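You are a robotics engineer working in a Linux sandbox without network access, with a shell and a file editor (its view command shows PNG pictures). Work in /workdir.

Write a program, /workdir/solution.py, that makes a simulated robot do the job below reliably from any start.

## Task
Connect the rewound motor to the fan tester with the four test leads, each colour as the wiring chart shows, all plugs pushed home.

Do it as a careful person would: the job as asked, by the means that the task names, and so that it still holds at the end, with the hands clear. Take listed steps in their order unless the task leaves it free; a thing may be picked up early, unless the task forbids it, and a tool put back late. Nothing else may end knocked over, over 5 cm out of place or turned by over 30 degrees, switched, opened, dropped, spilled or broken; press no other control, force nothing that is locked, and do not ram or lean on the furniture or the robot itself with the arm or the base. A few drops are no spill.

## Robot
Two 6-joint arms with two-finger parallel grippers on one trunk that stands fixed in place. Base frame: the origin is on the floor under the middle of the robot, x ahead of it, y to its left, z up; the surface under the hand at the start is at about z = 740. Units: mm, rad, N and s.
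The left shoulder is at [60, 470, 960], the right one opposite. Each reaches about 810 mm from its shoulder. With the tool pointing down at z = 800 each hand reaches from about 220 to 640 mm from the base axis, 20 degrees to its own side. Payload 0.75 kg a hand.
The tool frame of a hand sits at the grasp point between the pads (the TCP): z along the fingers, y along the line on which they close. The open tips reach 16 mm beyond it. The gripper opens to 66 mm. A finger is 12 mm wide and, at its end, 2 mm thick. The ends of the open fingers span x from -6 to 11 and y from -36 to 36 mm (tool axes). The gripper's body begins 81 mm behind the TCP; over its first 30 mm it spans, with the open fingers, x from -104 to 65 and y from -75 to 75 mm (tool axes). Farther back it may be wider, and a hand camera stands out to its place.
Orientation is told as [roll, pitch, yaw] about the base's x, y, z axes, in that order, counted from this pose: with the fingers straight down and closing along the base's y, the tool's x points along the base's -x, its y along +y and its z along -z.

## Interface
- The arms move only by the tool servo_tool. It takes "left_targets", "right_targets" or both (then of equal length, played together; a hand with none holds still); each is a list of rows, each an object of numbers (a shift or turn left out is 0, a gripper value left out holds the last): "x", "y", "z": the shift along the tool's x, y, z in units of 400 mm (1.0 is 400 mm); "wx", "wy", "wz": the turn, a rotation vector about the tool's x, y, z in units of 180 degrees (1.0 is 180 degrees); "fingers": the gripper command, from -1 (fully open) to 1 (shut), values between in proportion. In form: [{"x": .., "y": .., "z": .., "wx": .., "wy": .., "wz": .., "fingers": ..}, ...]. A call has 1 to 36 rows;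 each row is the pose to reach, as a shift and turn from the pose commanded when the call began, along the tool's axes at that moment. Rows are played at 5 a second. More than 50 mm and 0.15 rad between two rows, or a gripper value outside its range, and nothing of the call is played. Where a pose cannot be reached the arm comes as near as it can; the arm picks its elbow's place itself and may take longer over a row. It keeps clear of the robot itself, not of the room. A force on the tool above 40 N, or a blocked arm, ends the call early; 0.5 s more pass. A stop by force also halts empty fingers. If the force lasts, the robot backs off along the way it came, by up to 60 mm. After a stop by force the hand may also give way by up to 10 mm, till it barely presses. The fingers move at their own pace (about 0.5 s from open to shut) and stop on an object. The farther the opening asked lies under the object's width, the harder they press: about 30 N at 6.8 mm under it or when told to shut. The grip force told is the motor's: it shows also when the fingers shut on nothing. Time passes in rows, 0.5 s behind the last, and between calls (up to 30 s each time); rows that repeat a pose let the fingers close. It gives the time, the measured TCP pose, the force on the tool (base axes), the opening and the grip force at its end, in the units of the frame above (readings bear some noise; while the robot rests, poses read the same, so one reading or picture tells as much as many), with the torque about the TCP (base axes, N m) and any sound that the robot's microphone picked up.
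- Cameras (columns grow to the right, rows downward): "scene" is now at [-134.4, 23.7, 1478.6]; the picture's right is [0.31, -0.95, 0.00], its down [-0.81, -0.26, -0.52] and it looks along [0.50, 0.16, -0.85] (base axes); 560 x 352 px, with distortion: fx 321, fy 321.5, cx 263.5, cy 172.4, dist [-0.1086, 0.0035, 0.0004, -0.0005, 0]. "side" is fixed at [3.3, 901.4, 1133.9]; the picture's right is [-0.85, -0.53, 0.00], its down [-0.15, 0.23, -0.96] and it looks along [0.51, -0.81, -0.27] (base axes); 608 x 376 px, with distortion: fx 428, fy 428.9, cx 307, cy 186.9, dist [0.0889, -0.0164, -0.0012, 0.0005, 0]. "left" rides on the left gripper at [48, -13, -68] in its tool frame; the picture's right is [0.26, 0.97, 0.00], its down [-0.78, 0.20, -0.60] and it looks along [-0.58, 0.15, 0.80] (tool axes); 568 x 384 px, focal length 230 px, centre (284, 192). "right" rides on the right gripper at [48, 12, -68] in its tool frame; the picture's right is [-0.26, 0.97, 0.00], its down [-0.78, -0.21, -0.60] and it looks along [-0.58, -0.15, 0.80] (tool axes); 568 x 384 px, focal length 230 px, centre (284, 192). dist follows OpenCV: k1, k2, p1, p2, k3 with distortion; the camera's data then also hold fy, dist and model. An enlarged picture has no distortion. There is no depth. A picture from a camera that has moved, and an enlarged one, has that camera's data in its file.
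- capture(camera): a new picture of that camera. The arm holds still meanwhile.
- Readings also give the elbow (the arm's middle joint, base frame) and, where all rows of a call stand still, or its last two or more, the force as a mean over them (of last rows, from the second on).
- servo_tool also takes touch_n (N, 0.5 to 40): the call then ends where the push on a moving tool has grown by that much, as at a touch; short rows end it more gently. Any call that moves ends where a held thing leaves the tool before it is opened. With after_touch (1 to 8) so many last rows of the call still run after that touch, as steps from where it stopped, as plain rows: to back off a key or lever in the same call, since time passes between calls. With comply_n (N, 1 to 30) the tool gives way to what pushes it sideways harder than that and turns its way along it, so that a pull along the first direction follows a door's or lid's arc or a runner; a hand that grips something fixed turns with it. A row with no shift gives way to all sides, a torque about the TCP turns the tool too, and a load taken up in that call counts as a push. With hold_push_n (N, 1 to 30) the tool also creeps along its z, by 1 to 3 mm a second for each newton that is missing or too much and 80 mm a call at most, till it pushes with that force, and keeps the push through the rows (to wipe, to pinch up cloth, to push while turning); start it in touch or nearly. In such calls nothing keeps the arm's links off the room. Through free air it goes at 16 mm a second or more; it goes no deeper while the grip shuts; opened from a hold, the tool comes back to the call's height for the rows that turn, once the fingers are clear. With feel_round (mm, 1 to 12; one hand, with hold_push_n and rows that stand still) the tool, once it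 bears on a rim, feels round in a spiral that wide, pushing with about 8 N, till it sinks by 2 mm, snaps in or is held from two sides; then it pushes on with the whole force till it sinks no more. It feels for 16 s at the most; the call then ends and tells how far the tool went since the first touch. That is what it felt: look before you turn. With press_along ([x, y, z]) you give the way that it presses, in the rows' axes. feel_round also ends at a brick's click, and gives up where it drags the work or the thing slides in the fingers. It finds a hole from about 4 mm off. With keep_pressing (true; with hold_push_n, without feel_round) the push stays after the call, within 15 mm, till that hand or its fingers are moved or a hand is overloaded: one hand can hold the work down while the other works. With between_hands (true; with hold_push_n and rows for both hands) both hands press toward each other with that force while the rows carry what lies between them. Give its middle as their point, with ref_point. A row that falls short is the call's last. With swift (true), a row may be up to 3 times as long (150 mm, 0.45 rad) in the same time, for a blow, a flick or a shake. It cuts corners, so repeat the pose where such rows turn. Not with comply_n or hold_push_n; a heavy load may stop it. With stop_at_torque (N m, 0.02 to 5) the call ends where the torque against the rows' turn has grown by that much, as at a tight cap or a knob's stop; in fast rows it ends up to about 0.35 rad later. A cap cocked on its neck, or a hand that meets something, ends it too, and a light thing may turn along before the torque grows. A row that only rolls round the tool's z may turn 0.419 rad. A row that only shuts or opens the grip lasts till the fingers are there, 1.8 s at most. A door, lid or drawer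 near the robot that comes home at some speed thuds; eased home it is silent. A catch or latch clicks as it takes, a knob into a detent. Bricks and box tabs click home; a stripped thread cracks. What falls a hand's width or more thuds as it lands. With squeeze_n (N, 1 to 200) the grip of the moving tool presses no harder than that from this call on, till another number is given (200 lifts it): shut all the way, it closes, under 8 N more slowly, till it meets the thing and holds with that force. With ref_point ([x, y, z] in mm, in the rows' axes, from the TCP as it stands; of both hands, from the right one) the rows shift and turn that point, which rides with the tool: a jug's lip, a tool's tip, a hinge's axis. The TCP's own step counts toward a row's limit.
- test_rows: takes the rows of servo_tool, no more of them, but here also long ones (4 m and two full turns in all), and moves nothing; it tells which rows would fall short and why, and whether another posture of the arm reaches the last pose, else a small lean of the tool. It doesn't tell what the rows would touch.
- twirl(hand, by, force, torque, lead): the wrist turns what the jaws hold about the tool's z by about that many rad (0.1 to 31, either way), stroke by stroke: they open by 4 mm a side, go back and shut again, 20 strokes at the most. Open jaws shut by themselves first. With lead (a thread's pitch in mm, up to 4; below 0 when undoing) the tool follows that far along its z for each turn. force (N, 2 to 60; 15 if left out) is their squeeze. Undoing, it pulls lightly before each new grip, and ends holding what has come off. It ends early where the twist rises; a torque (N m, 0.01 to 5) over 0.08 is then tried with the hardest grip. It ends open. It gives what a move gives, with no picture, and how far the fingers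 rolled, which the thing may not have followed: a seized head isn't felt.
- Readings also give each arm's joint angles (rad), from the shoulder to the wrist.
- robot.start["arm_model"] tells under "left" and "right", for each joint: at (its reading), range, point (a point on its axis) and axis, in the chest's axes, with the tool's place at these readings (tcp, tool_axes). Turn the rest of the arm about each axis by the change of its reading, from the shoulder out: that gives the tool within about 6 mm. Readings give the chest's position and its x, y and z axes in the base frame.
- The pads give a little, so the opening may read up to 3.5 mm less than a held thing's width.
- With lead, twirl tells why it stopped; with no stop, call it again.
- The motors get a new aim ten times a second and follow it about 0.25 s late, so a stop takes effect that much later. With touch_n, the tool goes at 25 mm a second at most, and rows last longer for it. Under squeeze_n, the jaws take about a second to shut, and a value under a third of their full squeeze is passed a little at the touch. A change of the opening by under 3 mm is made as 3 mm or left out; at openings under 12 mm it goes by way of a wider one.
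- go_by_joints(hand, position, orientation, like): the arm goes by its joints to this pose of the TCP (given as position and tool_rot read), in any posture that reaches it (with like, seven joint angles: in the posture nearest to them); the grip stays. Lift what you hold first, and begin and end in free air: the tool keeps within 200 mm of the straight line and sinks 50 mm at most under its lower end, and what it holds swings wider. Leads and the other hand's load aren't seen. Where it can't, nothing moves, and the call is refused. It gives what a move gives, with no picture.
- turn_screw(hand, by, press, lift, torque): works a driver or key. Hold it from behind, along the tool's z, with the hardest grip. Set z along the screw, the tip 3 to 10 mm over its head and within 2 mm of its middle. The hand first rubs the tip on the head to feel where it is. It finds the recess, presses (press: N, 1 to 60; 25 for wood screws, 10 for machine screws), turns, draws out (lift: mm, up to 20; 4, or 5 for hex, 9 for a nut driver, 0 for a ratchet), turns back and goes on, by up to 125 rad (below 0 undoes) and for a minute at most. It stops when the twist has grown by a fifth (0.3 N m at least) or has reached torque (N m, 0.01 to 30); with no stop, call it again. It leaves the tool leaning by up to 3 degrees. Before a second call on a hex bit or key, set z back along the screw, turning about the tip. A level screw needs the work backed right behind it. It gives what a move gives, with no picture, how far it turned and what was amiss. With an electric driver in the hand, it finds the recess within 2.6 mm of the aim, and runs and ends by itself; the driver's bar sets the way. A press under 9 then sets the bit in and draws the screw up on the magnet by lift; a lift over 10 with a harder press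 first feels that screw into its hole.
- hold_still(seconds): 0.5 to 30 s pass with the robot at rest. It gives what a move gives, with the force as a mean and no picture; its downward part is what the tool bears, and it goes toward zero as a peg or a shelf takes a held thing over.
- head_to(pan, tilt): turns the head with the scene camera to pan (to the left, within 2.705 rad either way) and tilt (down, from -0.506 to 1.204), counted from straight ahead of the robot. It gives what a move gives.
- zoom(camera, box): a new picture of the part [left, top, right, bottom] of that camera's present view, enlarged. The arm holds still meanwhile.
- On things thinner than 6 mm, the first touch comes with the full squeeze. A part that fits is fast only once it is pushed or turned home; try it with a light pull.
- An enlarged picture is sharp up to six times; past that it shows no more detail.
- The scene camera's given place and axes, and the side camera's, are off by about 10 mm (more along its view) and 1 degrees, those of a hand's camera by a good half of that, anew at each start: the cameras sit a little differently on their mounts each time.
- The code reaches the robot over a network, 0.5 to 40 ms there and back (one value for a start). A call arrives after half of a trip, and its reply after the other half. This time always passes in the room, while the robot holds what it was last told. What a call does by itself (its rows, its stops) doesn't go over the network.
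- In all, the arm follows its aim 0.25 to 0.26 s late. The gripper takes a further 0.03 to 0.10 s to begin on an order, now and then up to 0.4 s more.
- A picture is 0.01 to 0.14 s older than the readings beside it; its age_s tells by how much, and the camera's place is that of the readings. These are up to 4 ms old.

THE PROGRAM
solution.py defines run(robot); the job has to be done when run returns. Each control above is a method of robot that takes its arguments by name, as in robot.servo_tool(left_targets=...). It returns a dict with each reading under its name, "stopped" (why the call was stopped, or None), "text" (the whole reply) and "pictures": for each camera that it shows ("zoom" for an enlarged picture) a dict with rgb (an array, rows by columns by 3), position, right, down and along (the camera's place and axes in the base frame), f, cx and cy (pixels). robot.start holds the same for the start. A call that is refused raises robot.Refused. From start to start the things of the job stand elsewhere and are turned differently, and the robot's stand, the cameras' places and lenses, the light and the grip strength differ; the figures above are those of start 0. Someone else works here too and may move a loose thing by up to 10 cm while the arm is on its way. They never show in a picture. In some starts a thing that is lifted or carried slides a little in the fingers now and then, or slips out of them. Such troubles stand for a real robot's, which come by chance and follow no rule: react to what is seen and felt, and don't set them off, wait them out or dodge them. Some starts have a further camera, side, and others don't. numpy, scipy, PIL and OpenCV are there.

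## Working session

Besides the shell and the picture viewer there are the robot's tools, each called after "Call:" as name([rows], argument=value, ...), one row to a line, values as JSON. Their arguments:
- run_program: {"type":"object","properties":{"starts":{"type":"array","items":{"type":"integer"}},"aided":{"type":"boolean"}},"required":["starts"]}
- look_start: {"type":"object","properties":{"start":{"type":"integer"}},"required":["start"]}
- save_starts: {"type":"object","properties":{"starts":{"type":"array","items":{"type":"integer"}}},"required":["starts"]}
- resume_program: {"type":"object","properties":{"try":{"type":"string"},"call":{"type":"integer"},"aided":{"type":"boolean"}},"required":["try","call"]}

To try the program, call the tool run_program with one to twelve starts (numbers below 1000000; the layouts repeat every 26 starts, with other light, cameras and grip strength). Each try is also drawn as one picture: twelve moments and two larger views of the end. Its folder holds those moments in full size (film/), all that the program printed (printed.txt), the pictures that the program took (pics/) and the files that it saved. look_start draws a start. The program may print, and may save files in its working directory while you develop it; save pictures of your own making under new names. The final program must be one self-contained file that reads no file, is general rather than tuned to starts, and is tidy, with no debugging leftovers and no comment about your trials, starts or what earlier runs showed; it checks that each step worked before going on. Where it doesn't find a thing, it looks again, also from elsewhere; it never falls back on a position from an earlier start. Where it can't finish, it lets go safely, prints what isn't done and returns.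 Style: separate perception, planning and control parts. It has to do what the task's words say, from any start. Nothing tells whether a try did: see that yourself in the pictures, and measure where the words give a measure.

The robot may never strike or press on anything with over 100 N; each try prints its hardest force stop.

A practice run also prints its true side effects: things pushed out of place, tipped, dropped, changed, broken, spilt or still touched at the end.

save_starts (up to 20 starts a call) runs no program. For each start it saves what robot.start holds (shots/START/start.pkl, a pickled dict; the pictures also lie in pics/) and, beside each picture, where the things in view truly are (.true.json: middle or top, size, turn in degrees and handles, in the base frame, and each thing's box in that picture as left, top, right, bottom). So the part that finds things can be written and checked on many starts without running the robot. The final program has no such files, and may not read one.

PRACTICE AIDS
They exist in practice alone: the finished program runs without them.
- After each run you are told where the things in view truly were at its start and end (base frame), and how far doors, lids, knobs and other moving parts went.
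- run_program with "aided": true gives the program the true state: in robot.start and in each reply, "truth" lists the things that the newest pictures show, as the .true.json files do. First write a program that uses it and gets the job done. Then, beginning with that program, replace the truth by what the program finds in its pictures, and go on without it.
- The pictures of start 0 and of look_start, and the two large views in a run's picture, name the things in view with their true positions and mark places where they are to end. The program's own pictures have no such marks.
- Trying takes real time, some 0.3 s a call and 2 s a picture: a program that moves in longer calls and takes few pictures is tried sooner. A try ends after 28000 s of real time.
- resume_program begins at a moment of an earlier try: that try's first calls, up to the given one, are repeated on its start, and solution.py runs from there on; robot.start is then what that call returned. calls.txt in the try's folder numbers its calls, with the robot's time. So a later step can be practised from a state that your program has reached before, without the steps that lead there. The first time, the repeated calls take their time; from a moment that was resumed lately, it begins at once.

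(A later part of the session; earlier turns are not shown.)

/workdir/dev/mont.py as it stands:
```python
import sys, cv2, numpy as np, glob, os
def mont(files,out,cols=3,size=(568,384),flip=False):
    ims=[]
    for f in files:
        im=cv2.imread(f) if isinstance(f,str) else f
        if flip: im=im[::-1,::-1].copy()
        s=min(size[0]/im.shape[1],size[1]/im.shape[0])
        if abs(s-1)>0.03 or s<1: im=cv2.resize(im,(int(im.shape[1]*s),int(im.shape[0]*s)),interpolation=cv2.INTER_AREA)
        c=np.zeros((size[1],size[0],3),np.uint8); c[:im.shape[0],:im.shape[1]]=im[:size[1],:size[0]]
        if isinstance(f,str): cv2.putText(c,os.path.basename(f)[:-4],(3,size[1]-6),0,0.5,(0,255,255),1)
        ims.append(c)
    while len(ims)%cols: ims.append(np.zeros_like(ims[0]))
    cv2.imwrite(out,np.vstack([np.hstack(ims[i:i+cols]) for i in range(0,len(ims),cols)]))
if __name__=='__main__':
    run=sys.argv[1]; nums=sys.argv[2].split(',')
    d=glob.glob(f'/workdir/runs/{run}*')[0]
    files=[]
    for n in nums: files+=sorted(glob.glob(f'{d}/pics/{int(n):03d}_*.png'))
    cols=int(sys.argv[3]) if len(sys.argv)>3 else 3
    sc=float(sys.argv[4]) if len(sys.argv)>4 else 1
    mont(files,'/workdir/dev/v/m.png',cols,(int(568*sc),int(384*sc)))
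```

```bash
cd /workdir/dev; python3 summ.py 033 | cut -c1-260
```

```text
== 033_start0
  yel/m l t20 r0 s0 @19 a1 i0 z0 p-1 e4(0.0 -0.7)>(8.3 -0.8 -0.4) SNAP F10 L330 d14
  yel/t l t25 r20 s15 @68 a2 <<Setback: the yellow plug is held by too little of it.>>
  yel/t l t25 r0 s0 @96 a-1 <<Setback: the fingers did not close on the yellow plug alone.>>
  yel/t l t30 r0 s0 @118 <<Setback: the yellow plug is not where it was seen.>>
  yel/t l t15 r0 s0 TOW @128 <<Setback: the yellow plug is not where it was seen.>>
  blu/m l t20 r-20 s0 @139 a1 i0 z-3 p0 e4(-0.5 0.8)>(5.7 -1.0 -0.2) SNAP F18 L284 d13
  blu/t l t25 r35 s-15 @192 a2 <<Setback: the fingers did not close on the blue plug alone.>>
  blu/t l t20 r40 s-15 @216 a8 a1 <<Setback: the fingers did not close on the blue plug alone.>>
  blu/t r t20 r25 s15 @246 a1 <<Setback: the blue plug does not sit well in the fingers.>>
  blu/t l t25 r0 s0 @273 a0 i-5 z1 p6 e2(-0.1 0.0)>(8.2 0.0 -0.5) SNAP F11 L279 d14
  red/t l t30 r15 s0 @318 a1 i-20 z-3 p11 e5(-0.1 -0.6)>(8.1 -0.8 -0.1) SNAP F14 L370 d15
  red/m l t20 r0 s0 @372 a1 i0 z1 p-1 e2(-0.4 0.4)>(6.1 -0.7 -0.9) NO F16 L194 d24
  RESEAT red motor call 421 PINCH 30.40 0 [7.5 6.  5.8] [STOP the force on the tool passed its  442] <<Setback: the red plug still stands proud of the motor.>>
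  RESEAT red motor call 449 PINCH 65.60 0 [-5.1  8.6 15.2] <<Setback: the red plug still stands proud of the motor.>> <<Not done: the black lead is not plugged into the motor.>> <<Not done: the black lead is not plugged into the tester.>> <<Not done: the yello
== 033_start1
  blu/m l t20 r-10 s0 @20 a0 i-5 z-0 p2 e3(0.7 0.2)>(7.8 -0.4 -0.3) SNAP F11 L405 d13
  blu/t r t25 r15 s0 @72 a2 i0 z-3 p7 e3(-0.4 -0.4)>(7.3 -0.0 -0.4) SNAP F14 L454 d14
  red/t r t25 r5 s0 @121 a1 i0 z-1 p5 e6(-0.3 -0.2)>(8.0 -0.1 -0.1) SNAP F12 L368 d14
  red/m l t20 r-5 s0 @174 a1 i0 z1 p0 e4(-0.3 -0.3)>(8.1 -0.6 -1.0) SNAP F11 L315 d14
  bla/t l t25 r10 s0 @224 a0 i0 z1 p4 e3(0.2 0.7)>(3.2 -0.4 -0.9) NO F16 L435 d17 NO F11 L425 d16 SNAP F11 L421 d16
  bla/m l t20 r0 s0 @291 a3 i0 z-1 p0 e4(0.1 0.6)>(6.9 -0.1 -0.5) SNAP F16 L357 d14
  yel/t r t25 r-10 s0 @341 a0 i0 z-0 p6 e8(0.3 0.6)>(6.2 -0.4 -0.3) SNAP F17 L437 d16
  yel/m l t25 r-5 s0 @400 a2 i-20 z-1 p4 e4(0.7 0.6)>(6.7 -1.1 0.5) SNAP F10 L448 d12 <<All eight plugs are home, as the wiring chart shows.>>
== 033_start2
  blu/m l t20 r-15 s-15 @18 a7 a1 i0 z-3 p0 e2(-0.0 0.2)>(7.6 -0.3 0.8) SNAP F16 L252 d14
  blu/t r t25 r25 s15 @78 a2 i5 z-5 p7 e2(-0.3 -0.5)>(7.2 0.2 0.7) SNAP F14 L459 d14
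  bla/t l t25 r0 s0 @127 a5 a0 i0 z0 p4 e3(0.5 0.1)>(8.4 0.5 -0.4) SNAP F10 L444 d15
  bla/m l t20 r0 s0 @185 a1 i0 z-1 p0 e2(-0.7 -0.5)>(8.6 0.1 -0.0) SNAP F12 L205 d15
  red/m l t20 r0 s0 @233 a1 i5 z-0 p1 e2(-0.6 -0.2)>(8.3 0.1 0.3) SNAP F8 L161 d13
  red/t r t25 r0 s0 @280 a2 i0 z-0 p7 e4(0.3 -0.6)>(7.9 -0.1 0.9) SNAP F11 L368 d14
  yel/m l t20 r10 s0 @330 a5 a2 i0 z-2 p1 e2(0.2 -0.4)>(9.1 0.6 -0.1) SNAP F11 L295 d16
  yel/t r t25 r0 s0 @386 a2 i0 z-0 p7 e6(-0.0 -0.1)>(8.0 -0.2 0.5) SNAP F14 L412 d15 <<All eight plugs are home, as the wiring chart shows.>>
== 033_start3
  bla/t l t30 r25 s0 @19 [STOP the force on the tool passed its  24] <<Setback: the left arm was stopped: stopped in row 7 (left hand): the force on the to>>
  bla/t l t25 r30 s0 @30 [STOP the force on the tool passed its  37] <<Setback: the left arm was stopped: stopped in row 2 (left hand): the force on the to>>
  bla/t r t0 r-30 s180 TOW @44 a-1 <<Setback: the fingers did not close on the black plug alone.>>
  bla/m l t20 r0 s0 @68 a2 i0 z-0 p3 e3(0.5 -0.5)>(8.2 0.1 -0.3) SNAP F17 L336 d19
  blu/t r t25 r10 s0 @122 a-0 i10 z-0 p4 e2(0.4 -0.4)>(8.0 0.6 -0.1) SNAP F11 L501 d13
  blu/m l t20 r-20 s-15 @171 a2 <<Setback: the blue plug is held by too little of it.>>
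  blu/m l t20 r5 s0 @198 a-2 i0 z4 p10 e2(0.4 -0.5)>(7.0 0.4 0.2) SNAP F16 L365 d13
  red/t r t25 r0 s0 @246 a2 i0 z-1 p5 e1(0.6 -0.1)>(6.8 0.4 -0.2) SNAP F12 L409 d13
  red/m l t20 r0 s0 @294 a3 i0 z-1 p1 e4(0.5 -0.0)>(8.0 -0.3 -0.2) SNAP F14 L279 d15
  yel/m l t20 r0 s0 @346 a3 i0 z-0 p2 e2(0.5 0.1)>(7.3 0.1 0.1) SNAP F12 L411 d13
  yel/t r t25 r-5 s0 @392 a2 i5 z-1 p4 e8(0.2 1.0)>(6.0 0.2 -0.3) SNAP F16 L454 d15 <<Setback: no loose plug was found within reach.>> <<Setback: no loose plug was found within reach.>> <<Setback: no loose plug was found within reach.>> <<Setback: no loose plu
== 033_start4
  blu/m l t20 r-15 s-15 @19 a0 i0 z-1 p-1 e3(-0.5 0.2)>(7.6 0.1 0.3) SNAP F11 L289 d12
  blu/t r t35 r30 s15 @67 a2 <<Setback: the fingers did not close on the blue plug alone.>>
  blu/t r t30 r30 s15 @89 a2 <<Setback: the blue plug does not sit well in the fingers.>>
  blu/t l t25 r0 s0 @117 a1 i0 z2 p15 e4(0.4 -0.6)>(7.9 0.0 1.5) SNAP F11 L368 d15
  red/m l t20 r0 s0 @166 a6 a2 i0 z-1 p1 e2(0.4 -0.4)>(7.4 0.8 -0.6) NO F16 L213 d20
  RESEAT red motor call 223 PINCH 31.50 0 [10.4  6.5  3.5] <<Setback: the red plug still stands proud of the motor.>>
  RESEAT red motor call 250 PINCH 31.50 0 [10.5  6.5  7.6] <<Setback: the red plug still stands proud of the motor.>>
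  RESEAT red motor call 277 PINCH 31.20 0 [8.7 5.1 5.8] <<Setback: the red plug still stands proud of the motor.>>
  red/t l t30 r5 s0 @306 a2 i-15 z-2 p12 e8(0.6 0.1)>(8.5 0.1 1.0) SNAP F11 L458 d15
  bla/m l t20 r-5 s0 @362 a0 i0 z-0 p1 <<Setback: the motor's sockets are out of sight.>>
  bla/m l t20 r0 s0 @400 a4 i0 z-2 p1 e3(-0.3 0.1)>(6.5 1.0 -0.2) NO F14 L375 d17
  bla/t l t30 r5 s0 @453 a8 a3 a8 a2 <<Setback: the fingers did not get astride the black plug.>>
  bla/t l t25 r20 s-15 @504 a2 a1 a7 a4 i0 z-6 p6 e2(0.3 -0.1)>(8.6 0.2 0.4) SNAP F11 L315 d15
  yel/m l t20 r0 s0 @579 a2 i-5 z-0 p1 <<Setback: the motor's sockets are out of sight.>>
  yel/m l t20 r-10 s0 @615 a3 a3 i5 z0 p11 e7(0.6 -0.5)>(7.8 -0.1 1.0) SNAP F11 L460 d14 <<Setback: no loose plug was found within reach.>> <<Not done: the yellow lead is not plugged into the tester.>> <<Not done: the red lead is not plugged into the motor.>>
== 033_start5
  blu/t r t25 r20 s0 @19 a2 i0 z-3 p6 e2(-0.8 -0.3)>(8.1 0.3 -0.4) SNAP F11 L382 d15
  blu/m l t20 r0 s0 @67 a2 i0 z0 p-2 e3(-0.2 0.3)>(8.0 -0.2 0.2) SNAP F12 L331 d14
  red/t r t25 r0 s0 @117 a6 a2 a1 i0 z-1 p4 e9(-0.3 -0.3)>(6.0 0.1 -0.5) NO F17 L293 d23 <<Setback: the red plug does not sit well in the fingers.>>
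  RESEAT red tester call 200 z0 p4 NO F17 L231 d20 SNAP F11 L224 d17
  red/m l t20 r0 s0 @242 a4 a6 a4 a1 i0 z0 p-1 e4(-0.2 -0.2)>(6.8 -0.5 -0.4) NO F16 L243 d25
  RESEAT red motor call 324 PINCH 31.30 0 [8.6 7.5 9. ] [STOP the force on the tool passed its  345] <<Setback: the red plug still stands proud of the motor.>>
  RESEAT red motor call 352 PINCH 65.50 0 [-3.1 13.  12.6] <<Setback: the red plug still stands proud of the motor.>>
  RESEAT red motor call 380 PINCH 65.50 0 [-10.4  17.3  18.5] <<Setback: the red plug still stands proud of the motor.>>
  bla/t r t25 r0 s0 @408 a2 i0 z-1 p5 e4(-0.4 -0.9)>(6.8 0.3 -0.3) SNAP F14 L330 d16
  yel/m l t20 r0 s0 @461 a4 i-10 z-0 p-2 e6(-0.4 -0.4)>(6.1 -1.1 -0.0) [STOP the arm was blocked; the commande 507] NO F16 L519 d23 NO F14 L524 d18 NO F14 L527 d17
  RESEAT yellow motor call 535 z-2 p-0 <<Setback: the yellow plug does not sit well in the fingers.>>
  RESEAT yellow motor call 559 z-0 p10 [STOP the arm was blocked; the commande 580] NO F14 L533 d16 NO F14 L536 d21 NO F14 L537 d18 <<Setback: the yellow plug still stands proud of the motor.>>
  RESEAT yellow motor call 609 z4 p2 SNAP F12 L344 d14
  bla/m l t20 r0 s0 @642 a4 i0 z-1 p-1 e6(-0.2 -0.4)>(7.1 -0.3 0.1) NO F14 L443 d26 <<Setback: the motor's sockets are out of sight.>>
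  RESEAT black motor call 700 z-1 p-1 SNAP F14 L399 d27
  yel/t r t25 r-10 s0 @745 a1 i0 z-1 p4 e2(-0.3 -0.2)>(7.7 0.6 -0.2) SNAP F12 L237 d15
  RESEAT red motor call 794 PINCH 30.90 0 [6.3 6.4 5.2] <<Setback: the red plug still stands proud of the motor.>>
  RESEAT red motor call 822 PINCH 31.30 0 [ 3.  12.2  9.5] <<Setback: the red plug still stands proud of the motor.>> <<Not done: the red lead is not plugged into the motor.>>
```

```bash
cd /workdir/runs/033_start4; grep -n -A22 "RESEAT red motor call 223" log.txt | cut -c1-150; grep -n -B22 "RESEAT red motor call 223" log.txt | cut -c1-150; ls pics | grep png | awk -F_ '$1>=236 && $1<=275' | tr '\n' ' '
```

```text
219:RESEAT red motor call 223
220-standing fit [480.  350.5 771.6] [11.4  3.  28.5] 0.74 132
221-      d051_plug
222-  at [ 1.6 -1.8  1.9][-0.2  0.2  0.1] [3.2 0.6 1.9]
223-standing fit [480.1 333.5 766.4] [16.   2.6 17.8] 0.88 150
224-      d052_plug
225-  at [ 1.2 -1.3  1.1][ 0.2 -0.  -0.4] [-1.3 -0.6  2.9]
226-  at [-0.9  1.1 -0.2][ 0.1 -0.   0.1] [-7.1 -0.6  3.3]
227-standing fit [489.4 319.1 770.1] [32.2 -2.6  4.5] 0.51 79
228-      d053_plug
229-  at [3.4 4.2 1.3][-0.9 -0.2 -1.4] [12.9  1.  -8. ]
230-standing fit [485.2 321.9 773.8] [12.5  4.1  9.1] 0.81 130
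231-      d054_plug
232-  at [-0.4  2.8 -6.6][-0.8  0.1 -0.5] [7.1 4.9 0.6]
233-PINCH 31.50 0 [10.4  6.5  3.5]
234-PRINT Setback: the red plug still stands proud of the motor.
235-track motor 0.81 [-8.9 -9.   0. ][0.  0.  6.1]
236-inspect red 0.79
237-track tester 0.99 [0. 0. 0.][0. 0. 0.]
238-track motor 0.97 [0. 0. 0.][0. 0. 0.]
239-RESEAT red motor call 250
240-standing fit [459.4 340.3 773.1] [14.4  2.2 42.2] 0.79 139
241-      d055_plug
197-measure [-0.3 -0.2 -0.3][-0.  -0.  -0.1] 0.96 80
198-  tip [-5.6  0.4 -0.4]
199-  enter -1.00 [-1.3 -0.6 -0.1] [-6.3  4.5  0.9]
200-  enter 1.50 [3.3 0.3 0.5] [-7.2  4.3  1.2]
201-  enter 3.50 [ 5.2  0.3 -0.3] [-8.5  3.8  1.8]
202-  enter 5.50 [ 6.2  0.9 -0.4] [-10.4   4.8   3.1]
203-  enter 7.00 [ 7.4  0.8 -0.6] [-12.8   5.7   2.9]
204-entered? [ 7.4  0.8 -0.6] [-12.8   5.7   2.9]
205-  press 5.00 [ 7.7  0.8 -0.6] [-10.9   2.5   2.8]
206-  press 6.50 [ 9.3  0.6 -0.1] [-9.7  2.6 -0.3]
207-  press 8.00 [10.2  0.7 -0.4] [-15.8   3.5   1.5]
208-  press 9.50 [11.1  0.8 -0.5] [-19.2   4.9   2.9]
209-  press 11.00 [11.6  0.9 -0.5] [-22.    5.3   2.6]
210-  press 12.50 [12.9  1.2 -0.2] [-20.4   3.6   3.2]
211-  press 14.00 [15.7  3.2 -0.2] [-21.    4.   -0.1]
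212-  press 15.50 [19.7  5.5 -0.2] [-19.4   5.1  -1.3]
213-PUSH motor 0 left snap 0 F 15.50 lever 213.21 tip [19.7  5.5 -0.2]
214-  slack [20.4  6.5 -0.6] [-10.7   8.1   5. ]
215-track motor 0.95 [4.7 6.3 0. ][ 0.   0.  -2.3]
216-inspect red 0.57
217-track tester 0.99 [0. 0. 0.][0. 0. 0.]
218-track motor 0.95 [ 0. -2.  0.][ 0.  0. -0.]
219:RESEAT red motor call 223
250_zoom.png 251_zoom.png 252_zoom.png 253_zoom.png 255_zoom.png 256_zoom.png 259_zoom.png 265_zoom.png 268_zoom.png 271_zoom.png 273_zoom.png 
```

```bash
cd /workdir/dev; python3 -c "
from mont import *
import glob
R='/workdir/runs/033_start4/'
f=[R+'d05%d_plug.jpg'%i for i in (1,2,3,4)]+[R+'pics/271_zoom.png',R+'pics/273_zoom.png']
mont(f,'v/m.png',3,(480,325))"
```

```text
(no output)
```

View /workdir/dev/v/m.png

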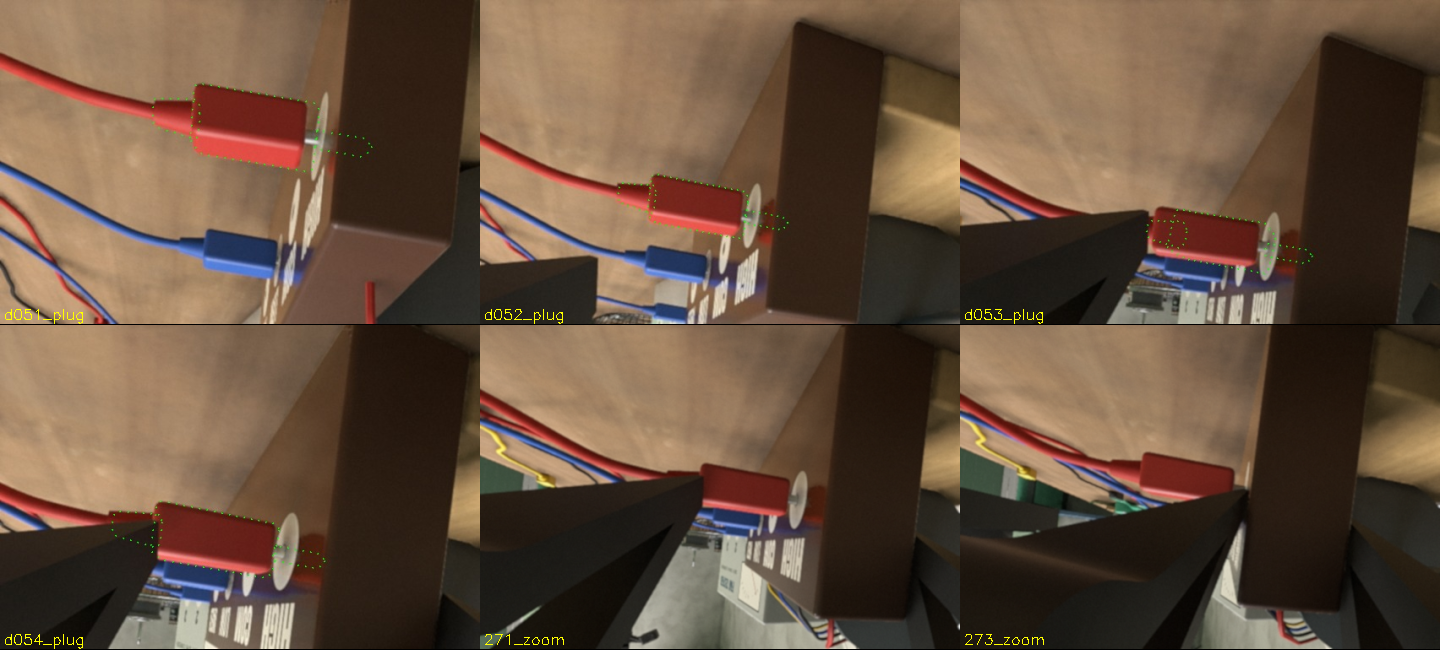

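```bash
cd /workdir/dev; for r in 025 026 027 028; do echo "--- $r"; sed -n '/^class Again/,$p;' ../runs/${r}_start0/solution.py | tail -n +6 | head -0; awk '/^def run\(robot\)/{n++} n==2' ../runs/${r}_start0/solution.py | cut -c1-200; done; cat ../runs/027_start0/printed.txt | cut -c1-130 | head -50
```

```text
--- 025
def run(robot):
    e=Exp(robot,'left','red',9.87,'rewound motor',-6.2); a=e.a; e.tr()
    push=Push(a,e.n,a.pose@e.pt)
    for t in (2,4,6,8): push.apply(0,t); e.show(f'pos{t}')
    for F in np.arange(1.5,22,1.5):
        st=push.apply(F,max(8,min(push.travel,20.2))); e.show(F)
        if st or a.robot.snaps or e.off()[0]>17: break
    e.tr()
--- 026
def run(robot):
    e=Exp(robot,'left','red',9.87,'rewound motor',-6.2); a=e.a
    push=Push(a,e.n,a.pose@e.pt); push.start=push.start.shifted((0,0,-1.0))
    for t in (2,4,6,8,10): push.apply(0,t); e.show(f'pos{t}')
    for F in (1.5,3): push.apply(F,max(10,push.travel)); e.show(F)
    for F in (12,0,16,0):
        st=push.apply(F,20.2 if F else push.travel); e.show(F); e.tr()
        if st or a.robot.snaps: break
--- 027
def run(robot):
    e=Exp(robot,'left','red',9.87,'rewound motor',-6.2); a=e.a
    push=Push(a,e.n,a.pose@e.pt+6.2*e.n); push.start=push.start.shifted((0,0,-1.0))
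    for t in (2,4,6,8,10): push.apply(0,t)
    for F in (3,6,9,11): push.apply(F,max(10,push.travel)); e.show(F)
    for sw in [(0,0,1.5),(0,0,3),(0,0,1),(0,2,1),(0,-2,1),(0,0,1),(5,0,1),(-5,0,1),(5,0,1),(-5,0,1),(5,0,1),(-5,0,1),(0,0,1)]:
        st=push.apply(11,min(push.travel,20.2),e.A@np.array(sw)*DEG); e.show(sw)
        if st or a.robot.snaps or e.off()[0]>18: break
    e.tr()
--- 028
def run(robot):
    e=Exp(robot,'left','red',9.87,'rewound motor',-6.2); a=e.a
    push=Push(a,e.n,a.pose@e.pt+6.2*e.n); push.start=push.start.shifted((0,0,-1.0))
    for t in (2,4,6,8,10): push.apply(0,t)
    e.show('in')
    for F in (20,30):
        st=thrust(push,[(F,22),(0,20.2),(0,20.2)],swift=True); e.show(F); e.tr()
        if st or a.robot.snaps: break
3 [ 4.2  0.2 -0.7] [ 0.5  0.  -0.1] F [-8.  2.  2.] 0 
6 [ 4.7  0.3 -1. ] [ 0.6 -0.1 -0.4] F [-8.  0.  1.] 0 
9 [ 6.4  0.  -0.7] [ 0.9 -0.3 -1. ] F [-11.   1.   0.] 0 
11 [ 7.8  0.1 -0.8] [ 0.8 -0.4 -1.2] F [-14.   2.  -1.] 0 
(0, 0, 1.5) [ 9.3 -0.1 -0.9] [ 0.7 -0.3 -0.1] F [-19.   4.  -0.] 0 
(0, 0, 3) [ 9.8  0.4 -1.1] [ 0.8 -0.2  1.6] F [-19.   3.   3.] 0 
(0, 0, 1) [12.2  0.8 -1. ] [ 1.1 -0.4  0.5] F [-17.   1.   6.] 0 
(0, 2, 1) [12.2  1.  -1.6] [ 1.5  2.  -0.2] F [-22.   6.   1.] 0 
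(0, -2, 1) [16.4  2.6 -0.8] [ 1.  -2.3  0.7] F [-17.   1.  11.] 0 
(0, 0, 1) [15.9  2.2 -0.8] [ 1.2 -0.3 -0.2] F [-20.   5.   3.] 0 
(5, 0, 1) [16.5  2.6 -0.4] [ 5.5 -0.1  0.1] F [-20.   5.   3.] 0 
(-5, 0, 1) [16.9  2.3 -2.3] [-2.8 -0.  -0.4] F [-14.   1.   8.] 0 
(5, 0, 1) [17.3  2.6 -0.9] [ 5.3 -0.6  0.4] F [-13.   3.  -4.] 0 
(-5, 0, 1) [17.2  2.4 -2.4] [-2.8 -0.6 -0.4] F [-13.  -1.   4.] 0 
(5, 0, 1) [17.7  2.8 -0.7] [ 5.2 -0.7  0.3] F [-14.   3.  -5.] 0 
(-5, 0, 1) [17.7  2.5 -2. ] [-2.3 -0.7 -0.2] F [-14.  -1.   5.] 0 
(0, 0, 1) [19.2  4.3 -0.8] [ 0.7 -1.2  0.4] F [-11.   4.  -8.] 0 
{(517.0, 356.0, 788.0, 91), (611.0, 298.0, 805.0, -84.0), (538.0, -18.0, 788.0, 90)}
```

```bash
cd /workdir/runs; for s in 1 4 5; do echo == $s; grep -E "^(PUSH|track|RESEAT)" 033_start$s/log.txt | grep -v "\[-\?0\. \+-\?0\. \+-\?0\.\]" | grep -v "\[ *-\?0\. \+-\?0\. \+-\?0\.\]\[" | cut -c1-75 | awk '/^PUSH/{printf "\n%s",$0; next}{printf " | %s",$0}' | cut -c1-190; done
```

```text
== 1
 | track motor 0.31 [-0.  86.6  0. ][ 0.   0.  -3.4]
PUSH motor 2 left snap 1 F 11.00 lever 404.60 tip [12.7 -0.3 -0.5]
PUSH tester 1 right snap 1 F 14.00 lever 454.36 tip [14.3 -0.4 -0.9]
PUSH tester 3 right snap 1 F 12.50 lever 367.97 tip [13.9 -0.4 -0. ]
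PUSH motor 0 left snap 1 F 11.00 lever 315.31 tip [14.  -0.5 -0.8] | track tester 0.32 [114.2 141.4   0. ][0.  0.  1.5]
PUSH tester 0 left snap 0 F 15.50 lever 435.39 tip [16.6  4.4  1.6]
PUSH tester 0 left snap 0 F 11.00 lever 425.21 tip [16.5 -0.6 -2.7]
PUSH tester 0 left snap 1 F 11.00 lever 421.44 tip [16.5 -0.1 -2.2] | track tester 0.93 [4.6 7.7 0. ][ 0.   0.  -3.3]
PUSH motor 1 left snap 1 F 15.50 lever 357.38 tip [13.6  0.3 -0.6] | track motor 0.94 [1.8 2.1 0. ][ 0.   0.  -1.3]
PUSH tester 2 right snap 1 F 17.00 lever 436.89 tip [15.6 -1.2 -0.4] | track motor 0.94 [1.8 2.1 0. ][ 0.   0.  -1.3] | track motor 0.94 [1.8 2.1 0. ][ 0.   0.  -1.3]
PUSH motor 3 left snap 1 F 9.50 lever 447.74 tip [12.2 -1.3  0.1] | track motor 0.93 [0.9 2.2 0. ][ 0.   0.  -1.3]
== 4

PUSH motor 2 left snap 1 F 11.00 lever 288.91 tip [12.5  0.2  0.7]
PUSH tester 1 left snap 1 F 11.00 lever 367.72 tip [14.8  0.4  1.6]
PUSH motor 0 left snap 0 F 15.50 lever 213.21 tip [19.7  5.5 -0.2] | track motor 0.95 [4.7 6.3 0. ][ 0.   0.  -2.3] | track motor 0.95 [ 0. -2.  0.][ 0.  0. -0.] | RESEAT red motor call 223 
PUSH tester 3 left snap 1 F 11.00 lever 458.44 tip [15.1  0.7  1.1]
PUSH motor 1 left snap 0 F 14.00 lever 374.52 tip [17.3  2.6  0.1] | track motor 0.96 [5.8 5.8 0. ][ 0.   0.  -2.3] | track motor 0.96 [ 0. -2.  0.][ 0.  0. -0.] | track motor 0.96 [ 0. -2. 
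PUSH tester 0 left snap 1 F 11.00 lever 315.24 tip [15.   0.1  0.7] | track motor 0.96 [ 0. -2.  0.][ 0.  0. -0.] | track motor 0.96 [ 0. -2.  0.][ 0.  0. -0.] | track motor 0.96 [ 0. -2.  0
PUSH motor 3 left snap 1 F 11.00 lever 459.83 tip [13.9  0.   1.4] | track motor 0.95 [ 0. -2.  0.][ 0.  0. -0.] | track motor 0.95 [ 0. -2.  0.][ 0.  0. -0.] | track motor 0.94 [ 0. -2.  0.
== 5
 | track tester 0.37 [ 2.9 -3.8  0. ][0.  0.  2.2]
PUSH tester 1 right snap 1 F 11.00 lever 382.13 tip [15.4  0.2 -0.4]
PUSH motor 2 left snap 1 F 12.50 lever 331.14 tip [13.5 -1.1  0.4]
PUSH tester 3 right snap 0 F 17.00 lever 293.25 tip [22.9 -8.6 -0.3] | track tester 0.85 [  6.4 -13.9   0. ][0.  0.  4.9] | RESEAT red tester call 200
PUSH tester 3 right snap 0 F 17.00 lever 230.66 tip [20.4 -5.8  1.2]
PUSH tester 3 right snap 1 F 11.00 lever 223.78 tip [17.   0.9 -2. ] | track tester 0.92 [ 4.8 -7.5  0. ][0.  0.  3.5]
PUSH motor 0 left snap 0 F 15.50 lever 243.10 tip [25.2  8.3  0.6] | track motor 0.86 [ 9.2 11.8  0. ][ 0.   0.  -4.6] | RESEAT red motor call 324 | track motor 0.71 [-10.2 -13.8   0. ][0.  
PUSH tester 0 right snap 1 F 14.00 lever 330.03 tip [16.4  0.4 -0.2]
PUSH motor 3 left snap 0 F 15.50 lever 518.53 tip [22.6  1.   0.9]
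PUSH motor 3 left snap 0 F 14.00 lever 524.49 tip [17.8 -0.2  1.3]
PUSH motor 3 left snap 0 F 14.00 lever 526.58 tip [17.4 -2.4  1. ] | track motor 0.94 [21.2  2.9  0. ][0.  0.  2.2] | RESEAT yellow motor call 535 | RESEAT yellow motor call 559
PUSH motor 3 left snap 0 F 14.00 lever 533.45 tip [16.2  0.  -0.2]
PUSH motor 3 left snap 0 F 14.00 lever 535.85 tip [21.2  0.5  2.5]
PUSH motor 3 left snap 0 F 14.00 lever 536.57 tip [18.1 -2.   0.7] | track motor 0.96 [10.4  0.8  0. ][0.  0.  1.3] | RESEAT yellow motor call 609
PUSH motor 3 right snap 1 F 12.50 lever 343.78 tip [13.9  0.3 -0. ] | track motor 0.94 [-4.5  1.   0. ][ 0.   0.  -1.3]
PUSH motor 1 left snap 0 F 14.00 lever 443.28 tip [26.5  9.1  0.8] | track motor 0.92 [11.2 13.3  0. ][ 0.  0. -5.] | RESEAT black motor call 700
PUSH motor 1 left snap 1 F 14.00 lever 399.14 tip [27.   9.6  0. ] | track motor 0.91 [ 8.9 11.5  0. ][ 0.   0.  -3.7] | track tester 0.32 [-44.4  41.9   0. ][0.  0.  9.2]
PUSH tester 2 right snap 1 F 12.50 lever 237.30 tip [15.3  0.1 -0.3] | RESEAT red motor call 794 | track motor 0.91 [-9.4 -8.2  0. ][0.  0.  7.3] | track motor 0.97 [ 0.9 -0.2  0. ][0.  0.  
```

```bash
cd /workdir/dev; ls; ls src; wc -l src/*; cat build.sh; cat final.sh; cat src/a_head.py
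```

```text
base.py
build.sh
c1.py
c2.py
c3.py
col.py
dbg.py
dm.py
e0.py
e1.py
e2.py
e3.py
e4.py
e5.py
e6.py
e7.py
e8.py
e9.py
ed.py
ehead.py
final.sh
fing.py
fing2.py
fing3.py
fing4.py
io_.py
lay.py
log.txt
mont.py
p1.py
pushes.py
reach.py
sol.py
src
src_017
src_032
summ.py
t1.py
t2.py
t3.py
t4.py
t5.py
t6.py
t7.py
t8.py
v
a_head.py
b_view.py
c_plug.py
d_panel.py
e_chart.py
h_kin.py
i_plan.py
m_arm.py
p_skills.py
t_job.py
  134 src/a_head.py
  198 src/b_view.py
  144 src/c_plug.py
  136 src/d_panel.py
   79 src/e_chart.py
   39 src/h_kin.py
  259 src/i_plan.py
  175 src/m_arm.py
  272 src/p_skills.py
  324 src/t_job.py
 1760 total
#!/bin/bash
# build.sh [extra files...]: development build with logging; final.sh makes the clean program
cd /workdir/dev; cat src/[a-z]_*.py dbg.py > sol.py; cat sol.py "$@" > ../solution.py
#!/bin/bash
cd /workdir/dev; cat src/[a-z]_*.py | grep -v '#DBG' > ../solution.py
"""Connect the rewound motor to the fan tester with the four test leads.

The head camera finds the two socket panels and the plugs and reads the wiring chart. Each plug
is then taken from the bench by a tilted hand, lined up with its socket by that hand's camera,
pushed home and checked. Units: mm, rad, N. Poses are in the base frame unless told otherwise.
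"""
import itertools
from dataclasses import dataclass, field, replace

import cv2
import numpy as np
from scipy import ndimage
from scipy.spatial.transform import Rotation

# =================================================================================================
# Geometry and the shapes of things
# =================================================================================================

DEG = np.pi / 180
BENCH_Z = 740.0
SIDES = ("left", "right")
COLOURS = ("black", "blue", "yellow", "red")

# A plug's frame: origin in the middle of its square body, x toward the pin, z up.
BODY_LENGTH, BODY_WIDTH, PIN_LENGTH, SLEEVE_LENGTH = 30.0, 13.0, 14.0, 10.0
PIN_TIP = BODY_LENGTH / 2 + PIN_LENGTH
PLUG_Z = BENCH_Z + BODY_WIDTH / 2
PROUD_DEPTH = 10.0  # about so far the pin is in when a plug has not snapped home

# A panel's frame: origin on its face amid the sockets, x into the panel, y to the left, z up.
SOCKET_Y = np.array([69.0, 23.0, -23.0, -69.0])
SOCKET_Z = BENCH_Z + 48.5
RING_RADIUS, HOLE_RADIUS = 10.55, 2.15
SIGHT_BIAS = (-1.6, 0.0, 1.3)  # where a held pin truly is, from where the hand's camera puts it

# The instruments behind their panels, as blocks: from x, to x, half width, height over the bench.
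INSTRUMENT_BLOCKS = {"motor": ((0, 30, 100, 86), (30, 145, 100, 130)), "tester": ((0, 130, 105, 150),)}

# The motor's sockets sit in a thin block, which stands free behind the leftmost of them.
BLOCK_THICKNESS, FREE_SOCKET = 25.0, ("motor", 0)

FINGER_END, WIDE_OPEN = 16.0, 66.0
TOOL_DOWN = np.diag([-1.0, 1.0, -1.0])


def unit(vector):
    vector = np.asarray(vector, float)
    return vector / np.maximum(np.linalg.norm(vector, axis=-1, keepdims=True), 1e-9)


def wrapped(angle):
    return (angle + np.pi) % (2 * np.pi) - np.pi


def ramp(value, low, high):
    return np.clip((value - low) / (high - low), 0.0, 1.0)


def grid(*axes):
    """All combinations of the axes' values, one to a row."""
    return np.stack(np.meshgrid(*axes, indexing="ij"), -1).reshape(-1, len(axes)).astype(float)


def turn(axes, *angles):
    """The rotation by these angles about the named axes, each carried along by those before."""
    return Rotation.from_euler(axes.upper(), angles if len(angles) > 1 else angles[0]).as_matrix()


class Pose:
    """A rigid placement. pose @ pose chains two of them, pose @ points carries points."""

    def __init__(self, position=(0, 0, 0), axes=None):
        self.position = np.array(position, float)
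        self.axes = np.eye(3) if axes is None else np.array(axes, float)

    def __matmul__(self, other):
        if isinstance(other, Pose):
            return Pose(self @ other.position, self.axes @ other.axes)
        return np.asarray(other, float) @ self.axes.T + self.position

    @property
    def inverse(self):
        return Pose(-self.position @ self.axes, self.axes.T)

    @property
    def heading(self):
        return np.arctan2(self.axes[1, 0], self.axes[0, 0])

    def shifted(self, shift):
        """This pose, moved along the axes that it is given in."""
        return Pose(self.position + shift, self.axes)

    def stepped(self, step):
        """This pose, moved by a shift and a rotation vector in its own axes."""
        return self @ Pose(step[:3], Rotation.from_rotvec(step[3:]).as_matrix())

    def step_to(self, other):
        gap = self.inverse @ other
        return np.r_[gap.position, Rotation.from_matrix(gap.axes).as_rotvec()]


def level_pose(x, y, z, heading):
    return Pose((x, y, z), turn("z", heading))


def finger_corners(sign, opening, length=60.0):
    """Corners of one finger in the tool frame: of its end first, then of a cut this far behind."""
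    corners = []
    for back in (0.0, length):
        inner, outer = opening / 2 + 0.09 * back, opening / 2 + 1.4 + 0.442 * back
        near, far = 5.06 + 0.217 * back, -5.06 - 0.316 * back
        corners += [(x, sign * y, FINGER_END - back)
                    for x, y in ((near, inner), (far, inner), (far, outer), (near, outer))]
    return np.array(corners)


def rounded_body(radius=1.5):
    """Points on the eight rounded corners of a plug's body."""
    half = np.array([BODY_LENGTH, BODY_WIDTH, BODY_WIDTH]) / 2 - radius
    octant = unit(grid(*[range(4)] * 3)[1:]) * radius + half
    return (grid(*[(-1, 1)] * 3)[:, None] * octant).reshape(-1, 3)


def turned_part(*cuts):
    """Points on circles about the x axis, each given as (x, radius)."""
    angle = np.linspace(0, 2 * np.pi, 24, endpoint=False)
    return np.array([(x, r * np.cos(a), r * np.sin(a)) for x, r in cuts for a in angle])


PLUG_BODY = rounded_body()
PLUG_PIN = turned_part((BODY_LENGTH / 2, 2.0), (PIN_TIP - 2, 2.0), (PIN_TIP, 0.5))
PLUG_SLEEVE = turned_part((-BODY_LENGTH / 2, 4.2), (-BODY_LENGTH / 2 - SLEEVE_LENGTH, 3.0))
PLUG_CORD = turned_part((-BODY_LENGTH / 2 - SLEEVE_LENGTH + 1, 3.0), (-45, 8.0))
```

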